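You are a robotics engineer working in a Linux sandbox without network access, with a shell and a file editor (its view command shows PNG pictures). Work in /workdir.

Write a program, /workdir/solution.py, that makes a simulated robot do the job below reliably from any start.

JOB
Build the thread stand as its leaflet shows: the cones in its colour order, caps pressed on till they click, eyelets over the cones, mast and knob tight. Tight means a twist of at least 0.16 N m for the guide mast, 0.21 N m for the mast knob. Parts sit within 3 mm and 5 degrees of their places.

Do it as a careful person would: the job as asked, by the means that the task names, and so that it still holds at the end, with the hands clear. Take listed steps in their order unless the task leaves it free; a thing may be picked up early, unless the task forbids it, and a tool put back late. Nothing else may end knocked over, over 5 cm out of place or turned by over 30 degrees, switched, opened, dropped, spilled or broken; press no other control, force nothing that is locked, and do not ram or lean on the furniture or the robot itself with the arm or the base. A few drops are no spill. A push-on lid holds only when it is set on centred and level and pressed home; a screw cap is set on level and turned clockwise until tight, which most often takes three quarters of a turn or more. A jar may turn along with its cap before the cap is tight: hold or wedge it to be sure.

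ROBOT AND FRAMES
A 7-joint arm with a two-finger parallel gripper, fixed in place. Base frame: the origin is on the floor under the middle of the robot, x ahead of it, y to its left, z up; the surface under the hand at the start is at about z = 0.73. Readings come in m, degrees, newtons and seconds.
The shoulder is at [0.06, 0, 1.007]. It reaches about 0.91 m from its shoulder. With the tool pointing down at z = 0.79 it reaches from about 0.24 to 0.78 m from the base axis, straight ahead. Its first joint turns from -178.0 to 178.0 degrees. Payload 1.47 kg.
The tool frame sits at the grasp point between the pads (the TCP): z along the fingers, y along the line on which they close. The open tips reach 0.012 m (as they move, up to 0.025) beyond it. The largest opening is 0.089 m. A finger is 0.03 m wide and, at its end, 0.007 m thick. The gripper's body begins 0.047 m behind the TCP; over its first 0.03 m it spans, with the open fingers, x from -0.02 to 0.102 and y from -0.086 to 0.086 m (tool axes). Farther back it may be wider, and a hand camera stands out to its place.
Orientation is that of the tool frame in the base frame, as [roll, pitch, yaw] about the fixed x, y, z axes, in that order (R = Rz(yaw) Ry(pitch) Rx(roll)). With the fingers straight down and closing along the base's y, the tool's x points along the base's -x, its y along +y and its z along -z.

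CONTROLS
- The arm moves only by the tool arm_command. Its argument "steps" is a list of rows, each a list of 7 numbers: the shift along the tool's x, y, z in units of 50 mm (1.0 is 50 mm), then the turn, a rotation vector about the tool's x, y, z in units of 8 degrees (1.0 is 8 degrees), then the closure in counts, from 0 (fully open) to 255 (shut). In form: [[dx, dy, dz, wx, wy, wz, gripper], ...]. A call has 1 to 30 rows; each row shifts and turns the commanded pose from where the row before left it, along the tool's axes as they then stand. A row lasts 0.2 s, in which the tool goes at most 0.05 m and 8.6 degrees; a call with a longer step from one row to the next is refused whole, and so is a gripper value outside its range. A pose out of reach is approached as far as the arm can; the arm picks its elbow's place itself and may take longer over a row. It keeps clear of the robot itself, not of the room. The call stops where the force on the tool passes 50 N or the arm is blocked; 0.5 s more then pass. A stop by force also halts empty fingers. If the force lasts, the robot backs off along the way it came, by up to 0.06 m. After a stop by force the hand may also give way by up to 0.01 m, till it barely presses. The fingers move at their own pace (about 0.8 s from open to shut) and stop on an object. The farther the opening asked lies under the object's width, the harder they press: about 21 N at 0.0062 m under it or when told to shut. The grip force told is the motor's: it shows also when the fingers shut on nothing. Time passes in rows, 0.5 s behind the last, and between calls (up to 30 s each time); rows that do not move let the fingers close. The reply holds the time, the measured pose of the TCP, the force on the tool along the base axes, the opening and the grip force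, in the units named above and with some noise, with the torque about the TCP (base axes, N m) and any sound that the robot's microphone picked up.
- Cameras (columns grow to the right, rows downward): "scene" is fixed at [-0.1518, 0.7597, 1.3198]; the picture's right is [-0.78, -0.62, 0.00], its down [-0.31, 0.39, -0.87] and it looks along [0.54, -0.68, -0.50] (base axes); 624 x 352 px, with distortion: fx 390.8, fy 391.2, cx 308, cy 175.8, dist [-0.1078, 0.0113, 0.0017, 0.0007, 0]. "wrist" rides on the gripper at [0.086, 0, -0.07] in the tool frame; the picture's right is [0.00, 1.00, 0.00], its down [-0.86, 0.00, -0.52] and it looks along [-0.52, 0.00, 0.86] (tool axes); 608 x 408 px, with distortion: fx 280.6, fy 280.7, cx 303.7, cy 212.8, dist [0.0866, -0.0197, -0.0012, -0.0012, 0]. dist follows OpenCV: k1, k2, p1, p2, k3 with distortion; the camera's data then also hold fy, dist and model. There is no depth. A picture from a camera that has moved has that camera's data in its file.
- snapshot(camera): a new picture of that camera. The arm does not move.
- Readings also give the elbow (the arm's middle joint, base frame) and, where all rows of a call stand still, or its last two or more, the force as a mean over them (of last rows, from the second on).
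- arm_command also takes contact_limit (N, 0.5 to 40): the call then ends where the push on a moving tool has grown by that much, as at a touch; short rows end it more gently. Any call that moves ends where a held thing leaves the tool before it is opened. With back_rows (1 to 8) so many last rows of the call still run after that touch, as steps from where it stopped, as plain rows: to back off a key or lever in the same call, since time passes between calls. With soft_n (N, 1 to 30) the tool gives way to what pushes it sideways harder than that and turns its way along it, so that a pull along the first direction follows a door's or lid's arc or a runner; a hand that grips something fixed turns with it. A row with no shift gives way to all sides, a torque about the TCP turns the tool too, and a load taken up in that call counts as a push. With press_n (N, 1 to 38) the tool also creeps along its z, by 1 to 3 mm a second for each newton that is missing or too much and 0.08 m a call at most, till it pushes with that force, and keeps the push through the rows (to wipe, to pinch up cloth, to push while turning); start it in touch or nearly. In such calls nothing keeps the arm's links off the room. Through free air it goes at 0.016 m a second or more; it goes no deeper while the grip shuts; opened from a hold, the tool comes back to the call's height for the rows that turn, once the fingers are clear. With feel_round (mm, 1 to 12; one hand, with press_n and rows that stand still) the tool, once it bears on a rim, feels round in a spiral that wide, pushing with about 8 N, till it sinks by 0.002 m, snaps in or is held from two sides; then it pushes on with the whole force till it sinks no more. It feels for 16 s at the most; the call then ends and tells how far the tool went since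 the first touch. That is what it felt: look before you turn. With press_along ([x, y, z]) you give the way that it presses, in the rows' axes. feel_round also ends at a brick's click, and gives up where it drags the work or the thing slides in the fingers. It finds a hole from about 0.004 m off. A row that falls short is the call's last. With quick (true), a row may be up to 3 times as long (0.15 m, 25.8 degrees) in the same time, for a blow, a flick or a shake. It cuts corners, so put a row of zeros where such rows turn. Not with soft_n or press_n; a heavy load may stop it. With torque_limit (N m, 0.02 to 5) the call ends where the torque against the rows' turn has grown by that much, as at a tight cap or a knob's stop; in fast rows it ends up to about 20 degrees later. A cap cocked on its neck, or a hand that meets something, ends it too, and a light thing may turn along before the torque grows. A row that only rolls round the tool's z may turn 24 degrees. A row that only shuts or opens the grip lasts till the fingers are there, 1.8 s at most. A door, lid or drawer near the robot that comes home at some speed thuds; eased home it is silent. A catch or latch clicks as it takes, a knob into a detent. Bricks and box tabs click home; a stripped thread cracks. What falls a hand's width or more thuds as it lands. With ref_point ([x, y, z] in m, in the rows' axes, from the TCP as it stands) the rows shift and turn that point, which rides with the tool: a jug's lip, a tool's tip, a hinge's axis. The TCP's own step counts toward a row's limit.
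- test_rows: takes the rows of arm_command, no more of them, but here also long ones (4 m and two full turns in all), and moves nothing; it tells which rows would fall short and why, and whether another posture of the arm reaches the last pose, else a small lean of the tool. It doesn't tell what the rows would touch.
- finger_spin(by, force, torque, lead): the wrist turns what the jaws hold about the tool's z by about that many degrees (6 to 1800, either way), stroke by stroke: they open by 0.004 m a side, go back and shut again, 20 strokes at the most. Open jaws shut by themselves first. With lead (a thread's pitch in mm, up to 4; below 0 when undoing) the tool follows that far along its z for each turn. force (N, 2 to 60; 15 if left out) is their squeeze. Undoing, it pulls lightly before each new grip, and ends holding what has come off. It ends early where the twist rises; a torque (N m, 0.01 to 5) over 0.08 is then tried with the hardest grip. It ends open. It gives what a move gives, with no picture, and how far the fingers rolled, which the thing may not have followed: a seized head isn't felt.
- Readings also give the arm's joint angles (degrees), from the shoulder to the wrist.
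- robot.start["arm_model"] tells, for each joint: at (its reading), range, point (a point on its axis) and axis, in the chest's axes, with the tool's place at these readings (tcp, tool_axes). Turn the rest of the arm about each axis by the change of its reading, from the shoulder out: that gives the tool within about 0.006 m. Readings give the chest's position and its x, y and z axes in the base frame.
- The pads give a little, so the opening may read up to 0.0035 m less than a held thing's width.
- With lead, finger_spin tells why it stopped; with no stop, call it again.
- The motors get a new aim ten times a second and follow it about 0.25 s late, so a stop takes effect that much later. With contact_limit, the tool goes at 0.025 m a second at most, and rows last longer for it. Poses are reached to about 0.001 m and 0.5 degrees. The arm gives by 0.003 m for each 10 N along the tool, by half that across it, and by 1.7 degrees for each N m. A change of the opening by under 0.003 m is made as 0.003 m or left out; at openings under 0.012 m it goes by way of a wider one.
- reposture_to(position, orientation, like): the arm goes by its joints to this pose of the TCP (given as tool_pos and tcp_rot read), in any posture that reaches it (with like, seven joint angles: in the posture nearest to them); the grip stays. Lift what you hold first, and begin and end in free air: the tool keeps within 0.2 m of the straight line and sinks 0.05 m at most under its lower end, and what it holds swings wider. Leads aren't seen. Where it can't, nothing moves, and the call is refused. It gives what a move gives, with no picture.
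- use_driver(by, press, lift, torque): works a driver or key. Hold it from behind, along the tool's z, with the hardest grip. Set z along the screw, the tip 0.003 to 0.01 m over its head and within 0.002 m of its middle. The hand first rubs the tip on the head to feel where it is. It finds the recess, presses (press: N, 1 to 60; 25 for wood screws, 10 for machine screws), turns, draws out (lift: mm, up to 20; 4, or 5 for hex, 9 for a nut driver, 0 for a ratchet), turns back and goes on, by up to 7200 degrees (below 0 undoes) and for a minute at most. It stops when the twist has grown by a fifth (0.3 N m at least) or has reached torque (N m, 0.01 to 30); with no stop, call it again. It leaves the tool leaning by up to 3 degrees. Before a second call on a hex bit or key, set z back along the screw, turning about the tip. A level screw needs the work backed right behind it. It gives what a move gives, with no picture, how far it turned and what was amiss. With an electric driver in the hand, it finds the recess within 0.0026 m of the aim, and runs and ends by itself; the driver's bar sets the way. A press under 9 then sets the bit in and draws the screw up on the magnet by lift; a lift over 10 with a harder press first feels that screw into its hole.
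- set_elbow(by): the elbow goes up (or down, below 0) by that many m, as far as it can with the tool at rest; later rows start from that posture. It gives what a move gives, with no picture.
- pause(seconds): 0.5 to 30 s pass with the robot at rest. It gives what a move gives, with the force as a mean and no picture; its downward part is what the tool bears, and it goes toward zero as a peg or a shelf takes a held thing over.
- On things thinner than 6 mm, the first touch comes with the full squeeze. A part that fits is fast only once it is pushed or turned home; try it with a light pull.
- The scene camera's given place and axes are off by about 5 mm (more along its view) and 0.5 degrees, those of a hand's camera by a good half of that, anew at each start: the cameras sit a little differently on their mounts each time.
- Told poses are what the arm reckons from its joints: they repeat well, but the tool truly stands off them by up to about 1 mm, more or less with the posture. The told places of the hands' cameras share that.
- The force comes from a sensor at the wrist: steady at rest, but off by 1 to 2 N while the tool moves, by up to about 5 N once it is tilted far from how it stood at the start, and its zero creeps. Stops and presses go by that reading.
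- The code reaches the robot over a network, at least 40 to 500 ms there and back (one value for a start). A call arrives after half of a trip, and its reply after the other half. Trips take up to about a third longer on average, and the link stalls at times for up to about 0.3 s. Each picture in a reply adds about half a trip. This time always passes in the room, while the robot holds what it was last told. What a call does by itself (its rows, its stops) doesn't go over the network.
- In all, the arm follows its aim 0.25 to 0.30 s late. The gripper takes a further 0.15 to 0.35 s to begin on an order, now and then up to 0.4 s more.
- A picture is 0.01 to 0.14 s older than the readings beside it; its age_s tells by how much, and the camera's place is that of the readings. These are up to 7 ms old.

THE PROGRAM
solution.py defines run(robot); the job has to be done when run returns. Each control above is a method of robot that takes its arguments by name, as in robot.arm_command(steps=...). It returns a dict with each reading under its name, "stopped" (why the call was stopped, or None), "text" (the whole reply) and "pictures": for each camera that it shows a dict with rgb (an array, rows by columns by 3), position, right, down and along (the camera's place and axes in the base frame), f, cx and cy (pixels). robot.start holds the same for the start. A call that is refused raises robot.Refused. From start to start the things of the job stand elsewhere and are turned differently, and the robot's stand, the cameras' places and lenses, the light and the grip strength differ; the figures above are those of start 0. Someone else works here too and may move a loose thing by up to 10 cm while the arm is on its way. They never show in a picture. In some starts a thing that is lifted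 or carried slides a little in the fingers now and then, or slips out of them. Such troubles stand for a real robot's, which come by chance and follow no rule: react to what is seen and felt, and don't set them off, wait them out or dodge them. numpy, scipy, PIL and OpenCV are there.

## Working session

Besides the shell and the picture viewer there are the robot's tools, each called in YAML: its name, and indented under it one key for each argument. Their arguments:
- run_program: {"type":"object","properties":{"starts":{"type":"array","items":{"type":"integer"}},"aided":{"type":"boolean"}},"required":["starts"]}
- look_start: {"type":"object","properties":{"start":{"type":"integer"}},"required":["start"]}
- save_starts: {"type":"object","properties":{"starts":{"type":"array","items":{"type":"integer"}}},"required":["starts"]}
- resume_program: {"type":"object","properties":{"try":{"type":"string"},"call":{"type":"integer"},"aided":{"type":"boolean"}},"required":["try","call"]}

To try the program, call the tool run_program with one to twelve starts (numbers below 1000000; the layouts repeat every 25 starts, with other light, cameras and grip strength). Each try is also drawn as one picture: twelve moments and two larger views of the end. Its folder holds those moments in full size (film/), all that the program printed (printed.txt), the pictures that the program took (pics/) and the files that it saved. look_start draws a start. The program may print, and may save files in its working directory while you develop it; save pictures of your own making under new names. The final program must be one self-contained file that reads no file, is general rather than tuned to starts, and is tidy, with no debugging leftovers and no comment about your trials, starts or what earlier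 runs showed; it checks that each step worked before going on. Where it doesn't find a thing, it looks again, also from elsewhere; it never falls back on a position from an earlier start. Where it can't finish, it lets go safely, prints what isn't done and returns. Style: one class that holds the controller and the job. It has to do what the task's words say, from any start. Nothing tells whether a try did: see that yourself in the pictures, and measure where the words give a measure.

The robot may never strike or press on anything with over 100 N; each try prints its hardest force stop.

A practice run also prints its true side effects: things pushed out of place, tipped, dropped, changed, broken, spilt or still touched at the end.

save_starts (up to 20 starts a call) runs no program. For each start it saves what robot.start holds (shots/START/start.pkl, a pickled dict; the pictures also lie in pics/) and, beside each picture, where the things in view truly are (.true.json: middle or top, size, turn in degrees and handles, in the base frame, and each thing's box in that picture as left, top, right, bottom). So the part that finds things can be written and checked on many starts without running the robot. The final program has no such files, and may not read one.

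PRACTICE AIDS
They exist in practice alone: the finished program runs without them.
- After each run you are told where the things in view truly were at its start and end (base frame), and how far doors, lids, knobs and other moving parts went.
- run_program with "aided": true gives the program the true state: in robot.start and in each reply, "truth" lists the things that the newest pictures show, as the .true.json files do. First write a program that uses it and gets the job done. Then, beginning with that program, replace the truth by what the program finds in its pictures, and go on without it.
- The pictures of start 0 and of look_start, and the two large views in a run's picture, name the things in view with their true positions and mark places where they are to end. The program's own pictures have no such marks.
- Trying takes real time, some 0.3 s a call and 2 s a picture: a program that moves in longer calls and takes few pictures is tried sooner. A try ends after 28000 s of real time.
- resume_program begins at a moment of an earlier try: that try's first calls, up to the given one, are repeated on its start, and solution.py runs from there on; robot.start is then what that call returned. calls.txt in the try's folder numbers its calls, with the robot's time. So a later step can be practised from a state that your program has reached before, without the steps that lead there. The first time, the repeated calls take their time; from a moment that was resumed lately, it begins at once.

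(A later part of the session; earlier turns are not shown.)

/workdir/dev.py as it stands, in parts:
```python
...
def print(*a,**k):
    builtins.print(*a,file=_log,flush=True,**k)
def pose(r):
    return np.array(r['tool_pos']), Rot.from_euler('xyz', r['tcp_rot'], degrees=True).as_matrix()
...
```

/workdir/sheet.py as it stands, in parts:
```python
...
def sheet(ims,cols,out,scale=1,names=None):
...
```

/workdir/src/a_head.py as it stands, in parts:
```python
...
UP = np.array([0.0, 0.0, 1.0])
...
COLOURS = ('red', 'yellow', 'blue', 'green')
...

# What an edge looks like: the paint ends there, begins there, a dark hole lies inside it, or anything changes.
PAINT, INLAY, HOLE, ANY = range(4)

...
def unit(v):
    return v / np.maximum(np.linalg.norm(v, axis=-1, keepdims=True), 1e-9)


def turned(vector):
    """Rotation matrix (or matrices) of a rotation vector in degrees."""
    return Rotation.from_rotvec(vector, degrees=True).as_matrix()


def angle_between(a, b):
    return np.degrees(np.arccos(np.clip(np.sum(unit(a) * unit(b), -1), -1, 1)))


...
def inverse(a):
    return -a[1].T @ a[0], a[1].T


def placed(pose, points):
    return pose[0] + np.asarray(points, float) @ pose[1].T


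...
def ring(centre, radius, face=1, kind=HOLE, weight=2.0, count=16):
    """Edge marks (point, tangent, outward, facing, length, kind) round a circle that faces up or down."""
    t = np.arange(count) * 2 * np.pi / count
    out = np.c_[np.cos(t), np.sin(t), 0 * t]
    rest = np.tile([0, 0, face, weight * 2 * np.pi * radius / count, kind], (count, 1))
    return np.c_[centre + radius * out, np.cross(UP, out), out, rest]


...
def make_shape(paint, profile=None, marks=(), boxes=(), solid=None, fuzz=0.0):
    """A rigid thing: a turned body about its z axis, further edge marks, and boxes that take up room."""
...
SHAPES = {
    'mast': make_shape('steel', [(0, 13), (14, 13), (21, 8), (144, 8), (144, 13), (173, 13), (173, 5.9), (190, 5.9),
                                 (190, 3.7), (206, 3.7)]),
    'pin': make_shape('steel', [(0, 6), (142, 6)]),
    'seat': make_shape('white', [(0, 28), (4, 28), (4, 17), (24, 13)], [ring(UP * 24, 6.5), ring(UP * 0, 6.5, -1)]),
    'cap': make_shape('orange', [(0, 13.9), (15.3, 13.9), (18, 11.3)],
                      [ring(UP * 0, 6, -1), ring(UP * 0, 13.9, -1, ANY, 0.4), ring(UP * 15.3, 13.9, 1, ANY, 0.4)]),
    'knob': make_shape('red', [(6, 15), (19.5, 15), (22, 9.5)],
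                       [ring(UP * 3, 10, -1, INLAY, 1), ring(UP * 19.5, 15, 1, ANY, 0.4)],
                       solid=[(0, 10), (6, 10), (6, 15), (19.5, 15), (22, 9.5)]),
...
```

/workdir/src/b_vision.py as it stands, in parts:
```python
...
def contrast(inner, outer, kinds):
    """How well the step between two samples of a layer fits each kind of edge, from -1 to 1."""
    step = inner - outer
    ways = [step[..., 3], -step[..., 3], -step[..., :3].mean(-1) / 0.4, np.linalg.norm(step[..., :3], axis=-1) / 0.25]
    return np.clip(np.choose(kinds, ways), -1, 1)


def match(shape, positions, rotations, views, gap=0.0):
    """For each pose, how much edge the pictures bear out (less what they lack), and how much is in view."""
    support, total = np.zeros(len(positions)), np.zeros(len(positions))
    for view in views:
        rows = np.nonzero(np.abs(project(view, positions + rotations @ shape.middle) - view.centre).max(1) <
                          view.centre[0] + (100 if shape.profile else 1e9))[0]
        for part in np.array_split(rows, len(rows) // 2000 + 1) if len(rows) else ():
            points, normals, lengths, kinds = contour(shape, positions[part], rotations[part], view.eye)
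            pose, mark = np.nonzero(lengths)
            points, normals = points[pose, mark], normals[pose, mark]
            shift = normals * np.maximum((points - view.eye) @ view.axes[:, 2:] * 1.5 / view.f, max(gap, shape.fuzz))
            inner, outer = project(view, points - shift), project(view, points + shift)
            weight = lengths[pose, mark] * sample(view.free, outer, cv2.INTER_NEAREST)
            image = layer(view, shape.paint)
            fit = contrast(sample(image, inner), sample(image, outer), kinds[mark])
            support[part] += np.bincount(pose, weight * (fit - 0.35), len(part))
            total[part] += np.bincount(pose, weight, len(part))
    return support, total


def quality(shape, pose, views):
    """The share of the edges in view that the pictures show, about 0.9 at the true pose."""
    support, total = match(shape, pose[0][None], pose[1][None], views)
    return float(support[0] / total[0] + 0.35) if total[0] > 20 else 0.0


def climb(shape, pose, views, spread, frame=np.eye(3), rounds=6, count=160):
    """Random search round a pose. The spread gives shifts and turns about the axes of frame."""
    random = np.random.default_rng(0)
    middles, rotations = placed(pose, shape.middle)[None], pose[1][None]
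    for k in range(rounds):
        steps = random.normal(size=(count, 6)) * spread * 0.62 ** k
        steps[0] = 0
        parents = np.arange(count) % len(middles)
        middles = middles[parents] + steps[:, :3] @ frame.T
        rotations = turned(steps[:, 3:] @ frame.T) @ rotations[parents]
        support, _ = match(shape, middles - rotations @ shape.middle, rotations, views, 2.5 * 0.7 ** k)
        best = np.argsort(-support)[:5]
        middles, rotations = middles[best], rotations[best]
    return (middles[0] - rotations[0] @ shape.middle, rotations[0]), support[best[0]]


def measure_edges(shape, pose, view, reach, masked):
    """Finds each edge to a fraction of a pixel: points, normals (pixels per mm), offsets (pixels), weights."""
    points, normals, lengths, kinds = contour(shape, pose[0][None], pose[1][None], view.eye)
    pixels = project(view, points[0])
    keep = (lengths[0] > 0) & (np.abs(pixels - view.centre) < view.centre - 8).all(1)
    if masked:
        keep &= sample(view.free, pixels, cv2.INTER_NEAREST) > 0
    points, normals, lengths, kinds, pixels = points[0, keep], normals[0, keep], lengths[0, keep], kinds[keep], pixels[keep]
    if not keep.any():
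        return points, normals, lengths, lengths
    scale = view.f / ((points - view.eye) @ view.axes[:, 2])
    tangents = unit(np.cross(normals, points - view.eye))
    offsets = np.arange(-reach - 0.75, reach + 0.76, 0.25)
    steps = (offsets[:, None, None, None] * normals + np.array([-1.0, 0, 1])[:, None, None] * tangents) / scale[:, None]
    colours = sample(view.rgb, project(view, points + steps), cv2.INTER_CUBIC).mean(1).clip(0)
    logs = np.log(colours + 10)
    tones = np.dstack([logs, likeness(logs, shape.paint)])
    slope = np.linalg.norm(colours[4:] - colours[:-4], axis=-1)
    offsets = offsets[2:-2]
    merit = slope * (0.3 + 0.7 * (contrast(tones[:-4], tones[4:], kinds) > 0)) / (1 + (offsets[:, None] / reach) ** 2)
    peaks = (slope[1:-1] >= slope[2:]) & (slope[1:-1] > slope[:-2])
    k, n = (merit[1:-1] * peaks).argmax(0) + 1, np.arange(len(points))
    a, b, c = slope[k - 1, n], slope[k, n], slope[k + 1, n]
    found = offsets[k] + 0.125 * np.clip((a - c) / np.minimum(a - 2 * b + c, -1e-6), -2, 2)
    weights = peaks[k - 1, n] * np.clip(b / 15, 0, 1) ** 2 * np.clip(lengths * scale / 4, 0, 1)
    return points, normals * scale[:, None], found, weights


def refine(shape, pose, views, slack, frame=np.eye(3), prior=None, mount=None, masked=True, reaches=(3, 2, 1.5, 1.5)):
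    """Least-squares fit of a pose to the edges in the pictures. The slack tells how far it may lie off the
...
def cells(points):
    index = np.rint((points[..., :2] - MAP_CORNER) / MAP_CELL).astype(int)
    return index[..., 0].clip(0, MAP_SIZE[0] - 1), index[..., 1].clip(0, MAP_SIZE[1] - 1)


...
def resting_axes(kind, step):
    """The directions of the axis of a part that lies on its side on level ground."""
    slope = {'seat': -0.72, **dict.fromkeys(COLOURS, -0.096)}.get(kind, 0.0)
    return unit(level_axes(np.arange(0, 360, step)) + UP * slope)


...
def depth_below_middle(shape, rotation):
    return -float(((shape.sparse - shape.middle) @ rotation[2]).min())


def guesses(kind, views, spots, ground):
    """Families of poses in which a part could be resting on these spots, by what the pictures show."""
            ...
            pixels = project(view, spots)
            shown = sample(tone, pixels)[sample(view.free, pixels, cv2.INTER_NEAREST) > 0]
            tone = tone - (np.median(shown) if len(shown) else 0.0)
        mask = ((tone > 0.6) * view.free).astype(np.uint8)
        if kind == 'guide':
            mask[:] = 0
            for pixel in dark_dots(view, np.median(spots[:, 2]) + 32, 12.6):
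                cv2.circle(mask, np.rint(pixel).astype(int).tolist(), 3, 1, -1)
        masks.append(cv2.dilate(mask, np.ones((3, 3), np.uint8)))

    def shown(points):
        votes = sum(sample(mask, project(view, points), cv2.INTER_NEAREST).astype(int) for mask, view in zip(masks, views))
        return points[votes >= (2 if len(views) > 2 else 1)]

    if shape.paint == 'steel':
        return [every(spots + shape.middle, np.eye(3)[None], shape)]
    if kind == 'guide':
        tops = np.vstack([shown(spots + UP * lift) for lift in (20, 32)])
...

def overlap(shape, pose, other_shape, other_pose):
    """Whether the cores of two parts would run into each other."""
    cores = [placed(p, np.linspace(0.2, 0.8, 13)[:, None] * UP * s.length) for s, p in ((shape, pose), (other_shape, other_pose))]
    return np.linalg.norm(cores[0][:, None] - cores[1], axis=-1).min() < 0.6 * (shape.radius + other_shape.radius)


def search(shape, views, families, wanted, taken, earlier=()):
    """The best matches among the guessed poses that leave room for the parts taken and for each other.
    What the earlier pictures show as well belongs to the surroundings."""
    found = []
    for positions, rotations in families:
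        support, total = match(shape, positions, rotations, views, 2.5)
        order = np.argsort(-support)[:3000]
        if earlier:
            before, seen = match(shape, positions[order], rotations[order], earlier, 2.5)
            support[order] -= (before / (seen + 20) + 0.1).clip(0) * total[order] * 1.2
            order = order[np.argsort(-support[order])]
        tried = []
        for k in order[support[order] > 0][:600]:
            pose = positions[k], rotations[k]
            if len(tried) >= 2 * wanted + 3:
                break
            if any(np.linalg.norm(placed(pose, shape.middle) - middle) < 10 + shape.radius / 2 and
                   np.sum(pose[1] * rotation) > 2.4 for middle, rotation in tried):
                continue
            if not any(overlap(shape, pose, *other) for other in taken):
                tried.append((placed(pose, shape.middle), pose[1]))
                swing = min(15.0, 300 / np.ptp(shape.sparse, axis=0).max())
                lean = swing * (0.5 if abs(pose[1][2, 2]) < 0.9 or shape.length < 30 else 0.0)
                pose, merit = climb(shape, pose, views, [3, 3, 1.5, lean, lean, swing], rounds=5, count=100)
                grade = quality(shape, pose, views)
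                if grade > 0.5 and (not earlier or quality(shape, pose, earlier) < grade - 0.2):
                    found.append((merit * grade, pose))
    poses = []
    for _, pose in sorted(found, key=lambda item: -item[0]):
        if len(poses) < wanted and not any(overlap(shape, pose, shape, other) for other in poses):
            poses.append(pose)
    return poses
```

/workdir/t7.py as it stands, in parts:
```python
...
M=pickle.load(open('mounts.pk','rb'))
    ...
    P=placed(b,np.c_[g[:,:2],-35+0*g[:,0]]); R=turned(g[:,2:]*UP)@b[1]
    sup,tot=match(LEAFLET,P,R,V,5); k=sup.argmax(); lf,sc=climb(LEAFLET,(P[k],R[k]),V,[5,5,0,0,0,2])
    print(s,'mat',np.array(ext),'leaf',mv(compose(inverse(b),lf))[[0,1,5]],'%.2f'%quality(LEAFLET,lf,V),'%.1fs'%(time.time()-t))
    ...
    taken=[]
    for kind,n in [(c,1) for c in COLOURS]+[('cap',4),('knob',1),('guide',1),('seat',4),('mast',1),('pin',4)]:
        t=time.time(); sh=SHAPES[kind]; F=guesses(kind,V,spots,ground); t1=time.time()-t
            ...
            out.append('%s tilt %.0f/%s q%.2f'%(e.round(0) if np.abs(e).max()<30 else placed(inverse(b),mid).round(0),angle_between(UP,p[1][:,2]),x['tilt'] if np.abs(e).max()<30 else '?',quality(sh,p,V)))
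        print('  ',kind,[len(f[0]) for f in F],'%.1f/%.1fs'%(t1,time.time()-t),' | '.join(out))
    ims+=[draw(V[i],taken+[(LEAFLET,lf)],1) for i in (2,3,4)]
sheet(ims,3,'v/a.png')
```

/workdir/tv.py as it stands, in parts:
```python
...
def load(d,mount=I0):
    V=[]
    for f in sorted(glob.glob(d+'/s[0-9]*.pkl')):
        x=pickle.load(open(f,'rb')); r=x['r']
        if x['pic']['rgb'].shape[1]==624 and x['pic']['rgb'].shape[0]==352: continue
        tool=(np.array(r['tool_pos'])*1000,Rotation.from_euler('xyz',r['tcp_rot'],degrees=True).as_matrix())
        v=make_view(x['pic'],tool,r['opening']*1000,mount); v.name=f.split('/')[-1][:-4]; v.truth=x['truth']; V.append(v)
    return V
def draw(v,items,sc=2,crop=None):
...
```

View /workdir/v/a.png

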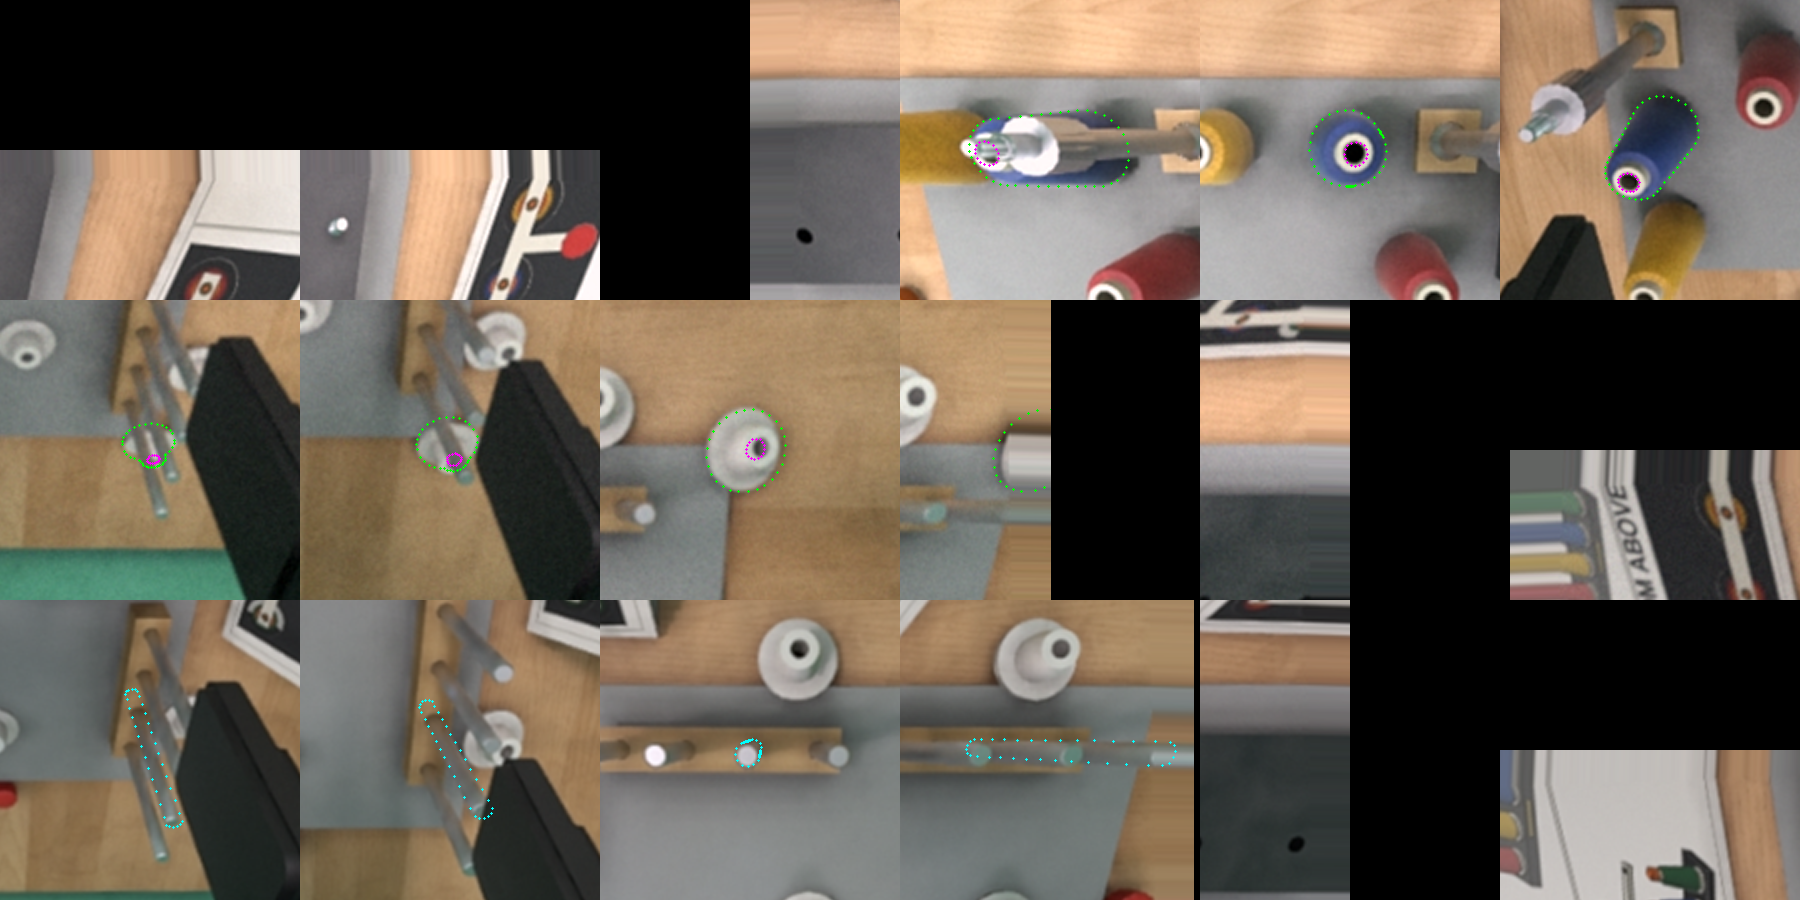

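```bash
cd /workdir && python3 - <<'E'
s=open('src/a_head.py').read()
s=s.replace("# What an edge looks like: the paint ends there, begins there, a dark hole lies inside it, or anything changes.\nPAINT, INLAY, HOLE, ANY = range(4)",
"# What a mark looks like, going outward: paint ends, paint begins, a dark hole ends, anything changes, nothing does.\nPAINT, INLAY, HOLE, ANY, PLAIN = range(5)")
s=s.replace("ring(UP * 15.3, 13.9, 1, ANY, 0.4)]","ring(UP * 15.3, 13.9, 1, ANY, 0.4),\n                       ring(UP * 18, 6, 1, PLAIN, 1, 8)]")
s=s.replace("ring(UP * 19.5, 15, 1, ANY, 0.4)]","ring(UP * 19.5, 15, 1, ANY, 0.4), ring(UP * 21, 9, 1, PLAIN, 1, 8)]")
s=s.replace("'pin': make_shape('steel', [(0, 6), (142, 6)]),","'pin': make_shape('steel', [(0, 6), (142, 6)], [ring(UP * 142, 5.8, 1, ANY, 1, 12), ring(UP * 0, 5.8, -1, ANY, 1, 12)]),")
open('src/a_head.py','w').write(s)
s=open('src/b_vision.py').read()
s=s.replace("""    ways = [step[..., 3], -step[..., 3], -step[..., :3].mean(-1) / 0.4, np.linalg.norm(step[..., :3], axis=-1) / 0.25]
""","""    change = np.linalg.norm(step[..., :3], axis=-1) / 0.25
    ways = [step[..., 3], -step[..., 3], -step[..., :3].mean(-1) / 0.4, change, 1.5 - change / 1.5]
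""")
s=s.replace("""            support[part] += np.bincount(pose, weight * (fit - 0.35), len(part))
            total[part] += np.bincount(pose, weight, len(part))
""","""            shown = np.bincount(pose, weight, len(part))
            support[part] += np.maximum(np.bincount(pose, weight * (fit - 0.35), len(part)), -0.1 * shown)
            total[part] += shown
""")
s=s.replace("keep = (lengths[0] > 0) & (","keep = (lengths[0] > 0) & (kinds != PLAIN) & (")
s=s.replace('''    """The share of the edges in view that the pictures show, about 0.9 at the true pose."""
    support, total = match(shape, pose[0][None], pose[1][None], views)
    return float(support[0] / total[0] + 0.35) if total[0] > 20 else 0.0
''','''    """The share of a part's edges that the two most telling pictures show; about 0.9 at its true pose."""
    scores = sorted((match(shape, pose[0][None], pose[1][None], [view]) for view in views), key=lambda s: -s[0][0])
    support, total = np.sum([score for score in scores if score[1][0] > 20][:2] or [[[0], [0]]], 0)[:, 0]
    return float(support / total + 0.35) if total else 0.0


def sharpness(shape, pose, views, masked=True):
    """How much of the outline lies within a pixel of an edge."""
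    edges = [measure_edges(shape, pose, view, 2, masked)[2:] for view in views]
    offsets, weights = (np.concatenate(column) for column in zip(*edges))
    return float(np.sum(weights / (1 + offsets ** 2)) / (np.sum(weights) + 3))
''')
s=s.replace("""        masks.append(cv2.dilate(mask, np.ones((3, 3), np.uint8)))
""","""        masks.append(cv2.dilate(mask, np.ones((17, 17) if kind in COLOURS else (3, 3), np.uint8)))
""")
a=s.index('def overlap'); b=s.index('def search')
s=s[:a]+'''def overlap(shape, pose, other_shape, other_pose):
    """Whether a part would run into another one."""
    core = placed(pose, np.linspace(0.1, 0.9, 3 + int(shape.length / 8))[:, None] * UP * shape.length)
    other = np.vstack([other_shape.sparse, np.linspace(0, 1, 20)[:, None] * UP * other_shape.length])
    return np.linalg.norm(placed(inverse(other_pose), core)[:, None] - other, axis=-1).min() < 6.5


'''+s[b:]
s=s.replace("""        support, total = match(shape, positions, rotations, views, 2.5)
        order = np.argsort(-support)[:3000]
        if earlier:
            before, seen = match(shape, positions[order], rotations[order], earlier, 2.5)
            support[order] -= (before / (seen + 20) + 0.1).clip(0) * total[order] * 1.2
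""","""        support, total = match(shape, positions, rotations, views, 2.5)
        support /= total + doubt
        order = np.argsort(-support)[:3000]
        if earlier:
            before, seen = match(shape, positions[order], rotations[order], earlier, 2.5)
            support[order] -= (before / (seen + 20) + 0.1).clip(0)
""")
s=s.replace("""    found = []
    for positions, rotations in families:
""","""    found, doubt = [], 6 * shape.radius + shape.length
    for positions, rotations in families:
""")
s=s.replace("pose, merit = climb(","pose = climb(").replace("rotations[0]), support[best[0]]","rotations[0])").replace("return (middles[0] - rotations[0] @ shape.middle, rotations[0])","return middles[0] - rotations[0] @ shape.middle, rotations[0]")
s=s.replace("""                    found.append((merit * grade, pose))
""","""                    merit, shown = match(shape, pose[0][None], pose[1][None], views)
                    found.append((merit[0] / (shown[0] + doubt), pose))
""")
s+='''

def settle(kind, pose, views, floor):
    """The exact pose of a part from close pictures. It rests flat unless leaning fits them clearly better."""
    shape = SHAPES[kind]
    swing = min(14.0, 300 / np.ptp(shape.sparse, axis=0).max())
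    free = refine(shape, climb(shape, pose, views, [1.5, 1.5, 1.5, swing, swing, swing]), views, [3, 3, 3] + [swing] * 3)
    axis = free[1][:, 2]
    options = np.vstack([UP, -UP, resting_axes(kind, 1)])
    rotation = free[1] if angle_between(axis, options).min() < 1e-3 else \\
        turned(unit(np.cross(axis, options[np.argmax(options @ axis)])) * angle_between(axis, options).min()) @ free[1]
    middle = placed(free, shape.middle)
    under = floor[cells(placed(free, shape.sparse))]
    middle[2] = floor[cells(middle)] + depth_below_middle(shape, rotation)
    flat = refine(shape, (middle - rotation @ shape.middle, rotation), views, [3, 3, 0.7, 0.05, 0.05, swing])
    lead = sharpness(shape, free, views) - sharpness(shape, flat, views)
    return free if lead > (0.03 if np.ptp(under) > 3 else 0.12) else flat
'''
open('src/b_vision.py','w').write(s)
s=open('t7.py').read()
s=s.replace("lf,sc=climb","lf=climb").replace("[('cap',4),('knob',1),('guide',1),('seat',4),('mast',1),('pin',4)]","[('cap',4),('knob',1),('guide',1),('mast',1),('seat',4),('pin',4)]")
s=s.replace("    ims+=[draw","""    T=load(f'runs/009_start{s}',M[s][0])[11:]
    tt=[t for t in V[0].truth if ('seat' in t['name'] or 'cap' in t['name']) and t['tilt']>5][:2]
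    for k,x in enumerate(tt):
        kind=x['name'].split()[-1]; sh=SHAPES[kind]; W=T[2*k:2*k+2]; c=np.array(x['centre'])*1000; t=time.time()
        sp=c+np.stack(np.meshgrid(np.arange(-24,25,3.),np.arange(-24,25,3.),0),-1).reshape(-1,3); sp[:,2]=floor[cells(sp)]
        ps=search(sh,W,guesses(kind,W,sp,ground),1,[])
        if not ps: print('   close',kind,'none'); continue
        p=settle(kind,ps[0],W,floor); print('   CLOSE',kind,(placed(p,sh.middle)-c).round(1),'tilt %.1f/%s'%(angle_between(UP,p[1][:,2]),x['tilt']),'q %.2f sh %.2f'%(quality(sh,p,W),sharpness(sh,p,W)),'%.1fs'%(time.time()-t))
        ims+=[draw(v,[(sh,p)],3,(c,100)) for v in W]
    if 0: ims+=[draw""").replace("sheet(ims,3","sheet(ims,8")
s=s.replace("print('  ',kind,","if len(ps)!=n or min(quality(sh,p,V) for p in ps)<0.75 or kind in('pin',): print('  ',kind,")
open('t7.py','w').write(s)
E
timeout 560 python3 t7.py "(18,20,8,12,5,11,17,22)"
```

```text
18 mat [ 113.  421. -207. -421.] leaf [179.9   93.16  -9.63] 1.00 1.7s
   pin [27227] 0.1/3.0s [ 1.  0. -2.] tilt 0/0 q0.92 | [-1.  0. -8.] tilt 0/0 q0.87 | [-0.  1. -3.] tilt 0/0 q0.86 | [ 0.  0. -6.] tilt 0/0 q0.84
   CLOSE seat [-4.4  8.  -2.4] tilt 125.8/11 q 0.46 sh 0.59 0.1s
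   CLOSE cap [ 0.2  0.3 -2.9] tilt 180.0/180 q 0.93 sh 0.84 0.6s
20 mat [ 113.  421. -207. -421.] leaf [149.26 -31.8   -2.86] 1.00 1.7s
   knob [293, 293, 3528] 0.0/1.2s [-32. 260. -13.] tilt 67/? q0.73
   pin [26927] 0.1/2.7s [0. 0. 0.] tilt 0/0 q0.91 | [-0.  0. -1.] tilt 0/0 q0.90 | [ 0.  0. -1.] tilt 0/0 q0.89 | [ 1. -1. -2.] tilt 0/0 q0.86
   CLOSE seat [0.  0.4 1.1] tilt 15.0/15 q 0.96 sh 0.90 0.3s
8 mat [ 113.  420. -207. -421.] leaf [165.85 100.46   2.03] 0.95 1.5s
   pin [27190] 0.1/2.6s [ 1. -1. -1.] tilt 0/0 q0.90 | [ 0. -1. -1.] tilt 0/0 q0.88 | [ 1. -2. -1.] tilt 0/0 q0.86 | [ 0.  0. -2.] tilt 0/0 q0.83
   CLOSE seat [ 0.5 -0.4  2. ] tilt 9.6/10 q 1.00 sh 0.78 0.3s
   CLOSE seat [ 1.  -0.1  0.8] tilt 14.2/15 q 1.00 sh 0.86 0.3s
12 mat [ 113.  420. -207. -421.] leaf [147.58 -15.78  -0.91] 1.00 1.5s
   green [1259, 1259, 7848] 0.0/1.5s [-2. -0.  1.] tilt 0/0 q0.72
   pin [26858] 0.1/2.7s [-1. -0.  2.] tilt 0/0 q0.86 | [ 0. -1. -1.] tilt 0/0 q0.83 | [-0. -1. -5.] tilt 0/0 q0.85 | [-2.  0. -3.] tilt 0/0 q0.79
   CLOSE seat [-1.2 -0.   0.9] tilt 12.1/12 q 1.00 sh 0.85 0.3s
   CLOSE cap [ 0.1 -0.6  0.2] tilt 23.7/25 q 1.00 sh 0.87 0.4sTraceback (most recent call last):
  File "/workdir/t7.py", line 38, in <module>
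    ims+=[draw(v,[(sh,p)],3,(c,100)) for v in W]
          ~~~~^^^^^^^^^^^^^^^^^^^^^^
  File "/workdir/tv.py", line 20, in draw
    if l>0 and np.abs(u).max()<2000: cv2.circle(im,tuple(np.round((u+0.5)*sc-0.5).astype(int).tolist()),1 if sc>1 else 0,[(0,255,0),(255,255,0),(255,0,255),(0,255,255)][k],-1)
                                                                                                                         ~~~~~~~~~~~~~~~~~~~~~~~~~~~~~~~~~~~~~~~~~~~~~~~^^^
IndexError: list index out of range
```

View /workdir/v/a.png

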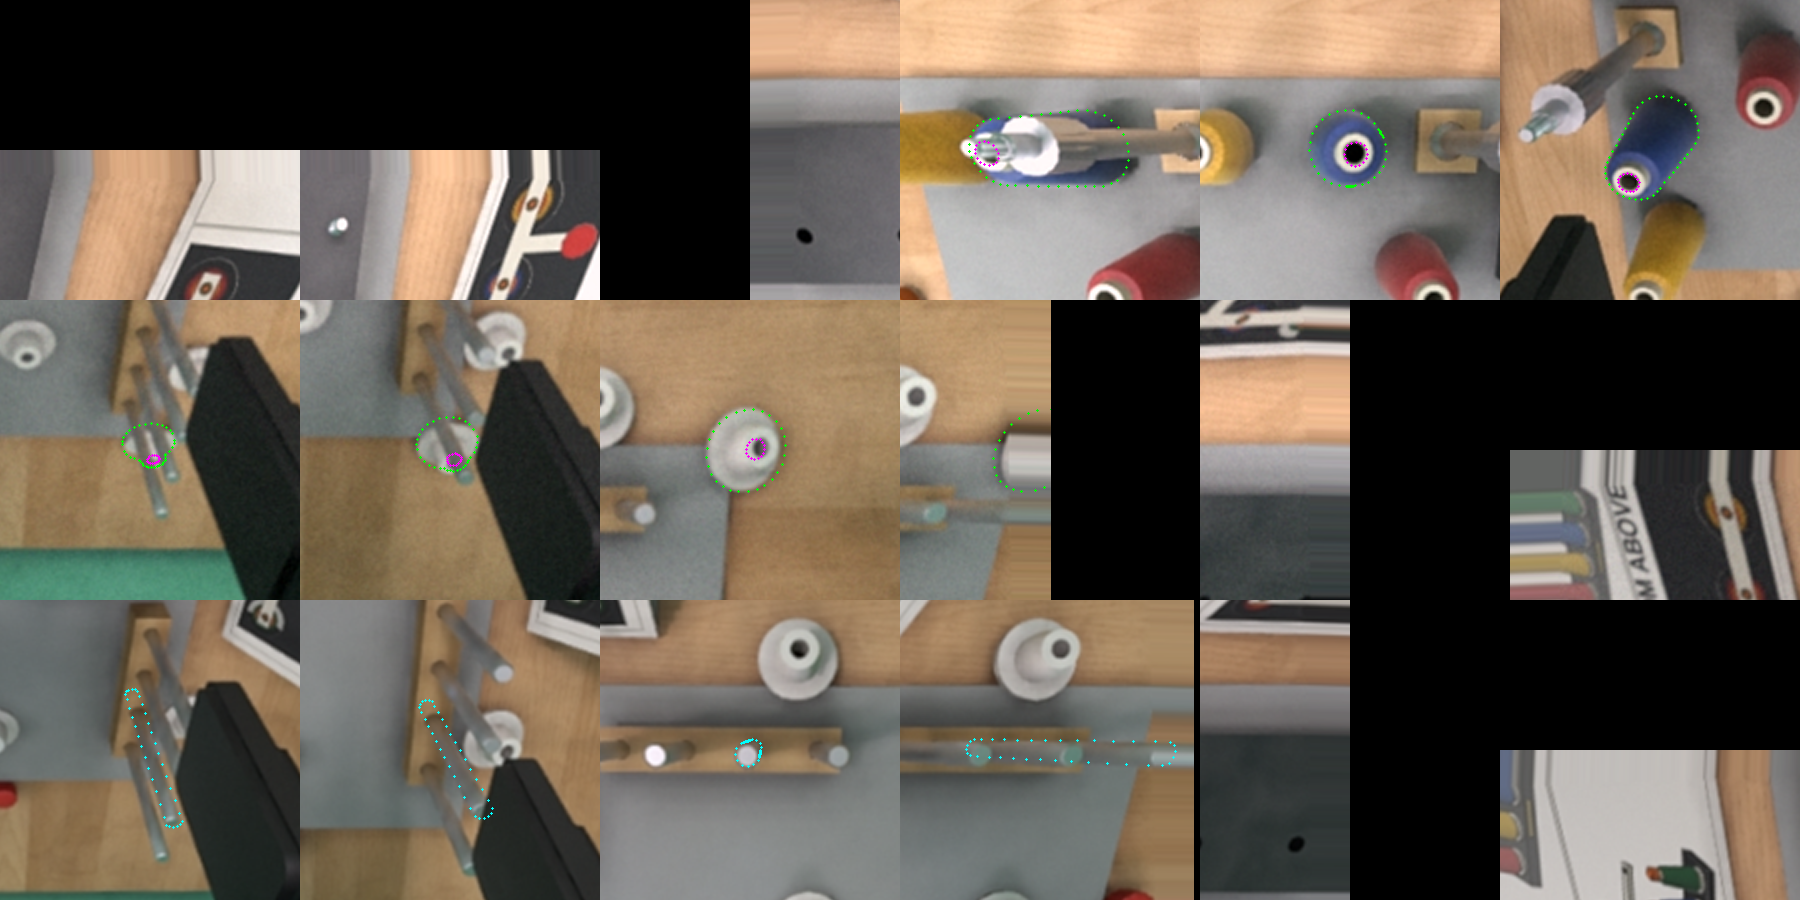

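```bash
cd /workdir && ls && cat src/a_head.py
```

```text
__pycache__
cal0.py
dev.py
m0.npy
meas.py
mounts.pk
pics
runs
sheet.py
shots
solution.py
src
start0
t1.py
t2.py
t3.py
t4.py
t5.py
t6.py
t7.py
t8.py
top.log
tv.py
v
vis.py
"""Builds the thread stand as its leaflet shows.

Lengths are in mm, angles in degrees and forces in N. A pose is a pair (position, rotation matrix).
Parts are found by matching the outlines of their known shapes to pictures of the wrist camera.
"""
from itertools import permutations
from types import SimpleNamespace as Record

import cv2
import numpy as np
from scipy.spatial.transform import Rotation

UP = np.array([0.0, 0.0, 1.0])
TOOL_DOWN = np.diag([-1.0, 1.0, -1.0])

TABLE_Z = 730.0
MAT_THICKNESS = 9.0
BASE_THICKNESS = 26.0
HOLES = [np.array([0.0, y, 0.0]) for y in (114, 38, -38, -114)]
STUD = np.array([60.0, 0.0, 0.0])
STUD_HEIGHT = 11.0
COLOURS = ('red', 'yellow', 'blue', 'green')

# Hue of each paint as (log R/G, log G/B), and the saturation below which a pixel is not that paint.
HUES = {'red': (1.0, 0.02, 0.08), 'yellow': (0.27, 0.96, 0.28), 'blue': (-0.42, -0.91, 0.05),
        'green': (-0.82, 0.57, 0.06), 'orange': (0.73, 0.68, 0.27)}

# What a mark looks like, going outward: paint ends, paint begins, a dark hole ends, anything changes, nothing does.
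PAINT, INLAY, HOLE, ANY, PLAIN = range(5)


# ---------------------------------------------------------------- geometry

def unit(v):
    return v / np.maximum(np.linalg.norm(v, axis=-1, keepdims=True), 1e-9)


def turned(vector):
    """Rotation matrix (or matrices) of a rotation vector in degrees."""
    return Rotation.from_rotvec(vector, degrees=True).as_matrix()


def angle_between(a, b):
    return np.degrees(np.arccos(np.clip(np.sum(unit(a) * unit(b), -1), -1, 1)))


def heading(v):
    return np.degrees(np.arctan2(v[..., 1], v[..., 0]))


def compose(a, b):
    return a[0] + a[1] @ b[0], a[1] @ b[1]


def inverse(a):
    return -a[1].T @ a[0], a[1].T


def placed(pose, points):
    return pose[0] + np.asarray(points, float) @ pose[1].T


def box_points(low, high, step):
    """Points on the surface of a box."""
    axes = [np.linspace(a, b, int(np.ceil(abs(b - a) / step)) + 1) for a, b in zip(low, high)]
    grid = np.stack(np.meshgrid(*axes), -1).reshape(-1, 3)
    return grid[((grid == low) | (grid == high)).any(1)]


# ---------------------------------------------------------------- shapes

def ring(centre, radius, face=1, kind=HOLE, weight=2.0, count=16):
    """Edge marks (point, tangent, outward, facing, length, kind) round a circle that faces up or down."""
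    t = np.arange(count) * 2 * np.pi / count
    out = np.c_[np.cos(t), np.sin(t), 0 * t]
    rest = np.tile([0, 0, face, weight * 2 * np.pi * radius / count, kind], (count, 1))
    return np.c_[centre + radius * out, np.cross(UP, out), out, rest]


def border(corners, kind, count, weight=1.0):
    """Edge marks along a flat polygon whose corners run counter-clockwise."""
    corners = np.array(corners, float)
    face = unit(np.cross(corners[1] - corners[0], corners[2] - corners[1]))
    marks = []
    for a, b in zip(corners, np.roll(corners, -1, 0)):
        rest = np.r_[unit(b - a), np.cross(unit(b - a), face), face, weight * np.linalg.norm(b - a) / count, kind]
        marks += [np.r_[a + (b - a) * (k + 0.5) / count, rest] for k in range(count)]
    return np.array(marks)


def lathe_samples(profile):
    """Places where a turned body can show its outline, as rows of z, radius, angle (or the side, on a
    wall), is-wall, length, and the normals (radial, axial) of the faces below and above."""
    rows = []
    line = np.array([(profile[0][0], 0), *profile, (profile[-1][0], 0)], float)
    along = np.diff(line, axis=0)
    normals = unit(along * [1, -1])
    for (z, r), below, above, (dz, dr) in zip(line[1:-1], normals, normals[1:], along[1:]):
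        if below[0] * above[1] - below[1] * above[0] > 0.15:
            count = 2 * int(np.clip(r, 6, 14))
            rows += [(z, r, (k + 0.5) * 2 * np.pi / count, 0, 2 * np.pi * r / count, *below, *above)
                     for k in range(count)]
        count = int(np.sqrt(dz) + 0.3) if dz > 4 else 0
        rows += [(z + dz * (k + 0.5) / count, r + dr * (k + 0.5) / count, side, 1, dz / count, *above, *above)
                 for k in range(count) for side in (-1, 1)]
    return np.array(rows)


def lathe_points(profile, step):
    points = []
    line = np.array([(profile[0][0], 0), *profile, (profile[-1][0], 0)], float)
    for a, b in zip(line, line[1:]):
        for z, r in np.linspace(a, b, int(np.linalg.norm(b - a) / step) + 2):
            t = np.linspace(0, 2 * np.pi, int(2 * np.pi * r / step) + 3)[1:]
            points.append(np.c_[r * np.cos(t), r * np.sin(t), z + 0 * t])
    return np.vstack(points)


def make_shape(paint, profile=None, marks=(), boxes=(), solid=None, fuzz=0.0):
    """A rigid thing: a turned body about its z axis, further edge marks, and boxes that take up room."""
    solid = solid or profile
    dense, sparse = (np.vstack([lathe_points(solid, step) if solid else np.zeros((0, 3))] +
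                               [box_points(low, high, step) for low, high in boxes]) for step in (1.4, 6))
    length = solid[-1][0] if solid else 0.0
    return Record(paint=paint, profile=profile, samples=lathe_samples(profile) if profile else None,
                  marks=np.vstack([np.zeros((0, 14)), *marks]), dense=dense, sparse=sparse, length=length,
                  middle=UP * length / 2, radius=max(r for _, r in solid) if solid else 0.0, fuzz=fuzz)


def rectangle(x0, x1, y, z=0.0):
    return [(x0, -y, z), (x1, -y, z), (x1, y, z), (x0, y, z)]


def cone_shape(colour):
    return make_shape(colour, [(6, 24), (9.5, 27.2), (92.5, 19.2), (96, 16.5)],
                      [ring(UP * 104, 6.7), ring(UP * 3, 20, -1, INLAY, 0.5)],
                      solid=[(0, 20), (9.5, 27.2), (92.5, 19.2), (96, 16.5), (96, 11), (104, 11)], fuzz=3.0)


SHAPES = {
    'mast': make_shape('steel', [(0, 13), (14, 13), (21, 8), (144, 8), (144, 13), (173, 13), (173, 5.9), (190, 5.9),
                                 (190, 3.7), (206, 3.7)]),
    'pin': make_shape('steel', [(0, 6), (142, 6)], [ring(UP * 142, 5.8, 1, ANY, 1, 12), ring(UP * 0, 5.8, -1, ANY, 1, 12)]),
    'seat': make_shape('white', [(0, 28), (4, 28), (4, 17), (24, 13)], [ring(UP * 24, 6.5), ring(UP * 0, 6.5, -1)]),
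    'cap': make_shape('orange', [(0, 13.9), (15.3, 13.9), (18, 11.3)],
                      [ring(UP * 0, 6, -1), ring(UP * 0, 13.9, -1, ANY, 0.4), ring(UP * 15.3, 13.9, 1, ANY, 0.4),
                       ring(UP * 18, 6, 1, PLAIN, 1, 8)]),
    'knob': make_shape('red', [(6, 15), (19.5, 15), (22, 9.5)],
                       [ring(UP * 3, 10, -1, INLAY, 1), ring(UP * 19.5, 15, 1, ANY, 0.4), ring(UP * 21, 9, 1, PLAIN, 1, 8)],
                       solid=[(0, 10), (6, 10), (6, 15), (19.5, 15), (22, 9.5)]),
    'guide': make_shape('white', [(0, 14), (20, 14)],
                        [ring(UP * 20, 6.3), *(ring(hole + [-60, 0, 13], 5.75, 1, INLAY, 1, 12) for hole in HOLES),
                         border(rectangle(-69, -51, 128.3, 12.4), PAINT, 8, 0.2)],
                        [((-69, -128, 0), (-51, 128, 13)), ((-51, -8, 0), (-12, 8, 13))]),
    **{colour: cone_shape(colour) for colour in COLOURS}}
BASE = make_shape('steel', marks=[ring(hole, 6.1, count=24) for hole in HOLES])
PLATE = make_shape('steel', marks=[border(rectangle(-38, 78, 152), ANY, 12)], boxes=[((-38, -152, -1), (78, 152, 0))])
MAT_EDGE = make_shape('grey', marks=[border(rectangle(-1, 0, 125), PAINT, 40)[40:80]])

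# The leaflet leans back from its lower edge. Its last picture shows the cones at these places.
LEAFLET_SLOPE = np.array([0.491, 0.0, 0.871])
LEAFLET = make_shape('white', marks=[border([(0, 212, 3), (0, -212, 3), (147, -212, 264), (147, 212, 264)], PAINT, 16)],
                     boxes=[((x, -214, 1.78 * x + 12), (x + 3, 214, 1.78 * x + 13)) for x in range(-2, 147, 3)] +
                     [((147, -214, 274), (220, 214, 275))])

# What the parts stand in at first.
STANDS = {'pin': box_points((-24, -24, 24), (24, 24, 25), 1.4), 'mast': box_points((-23, -23, 15), (23, 23, 16), 1.4),
          'guide': np.vstack([box_points((x0, y - w, -1), (x1, y + w, 0), 1.4)
                              for x0, x1, y, w in ((-19, 19, 0, 20), (-80, -40, 75, 5), (-80, -40, -75, 5))])}
```

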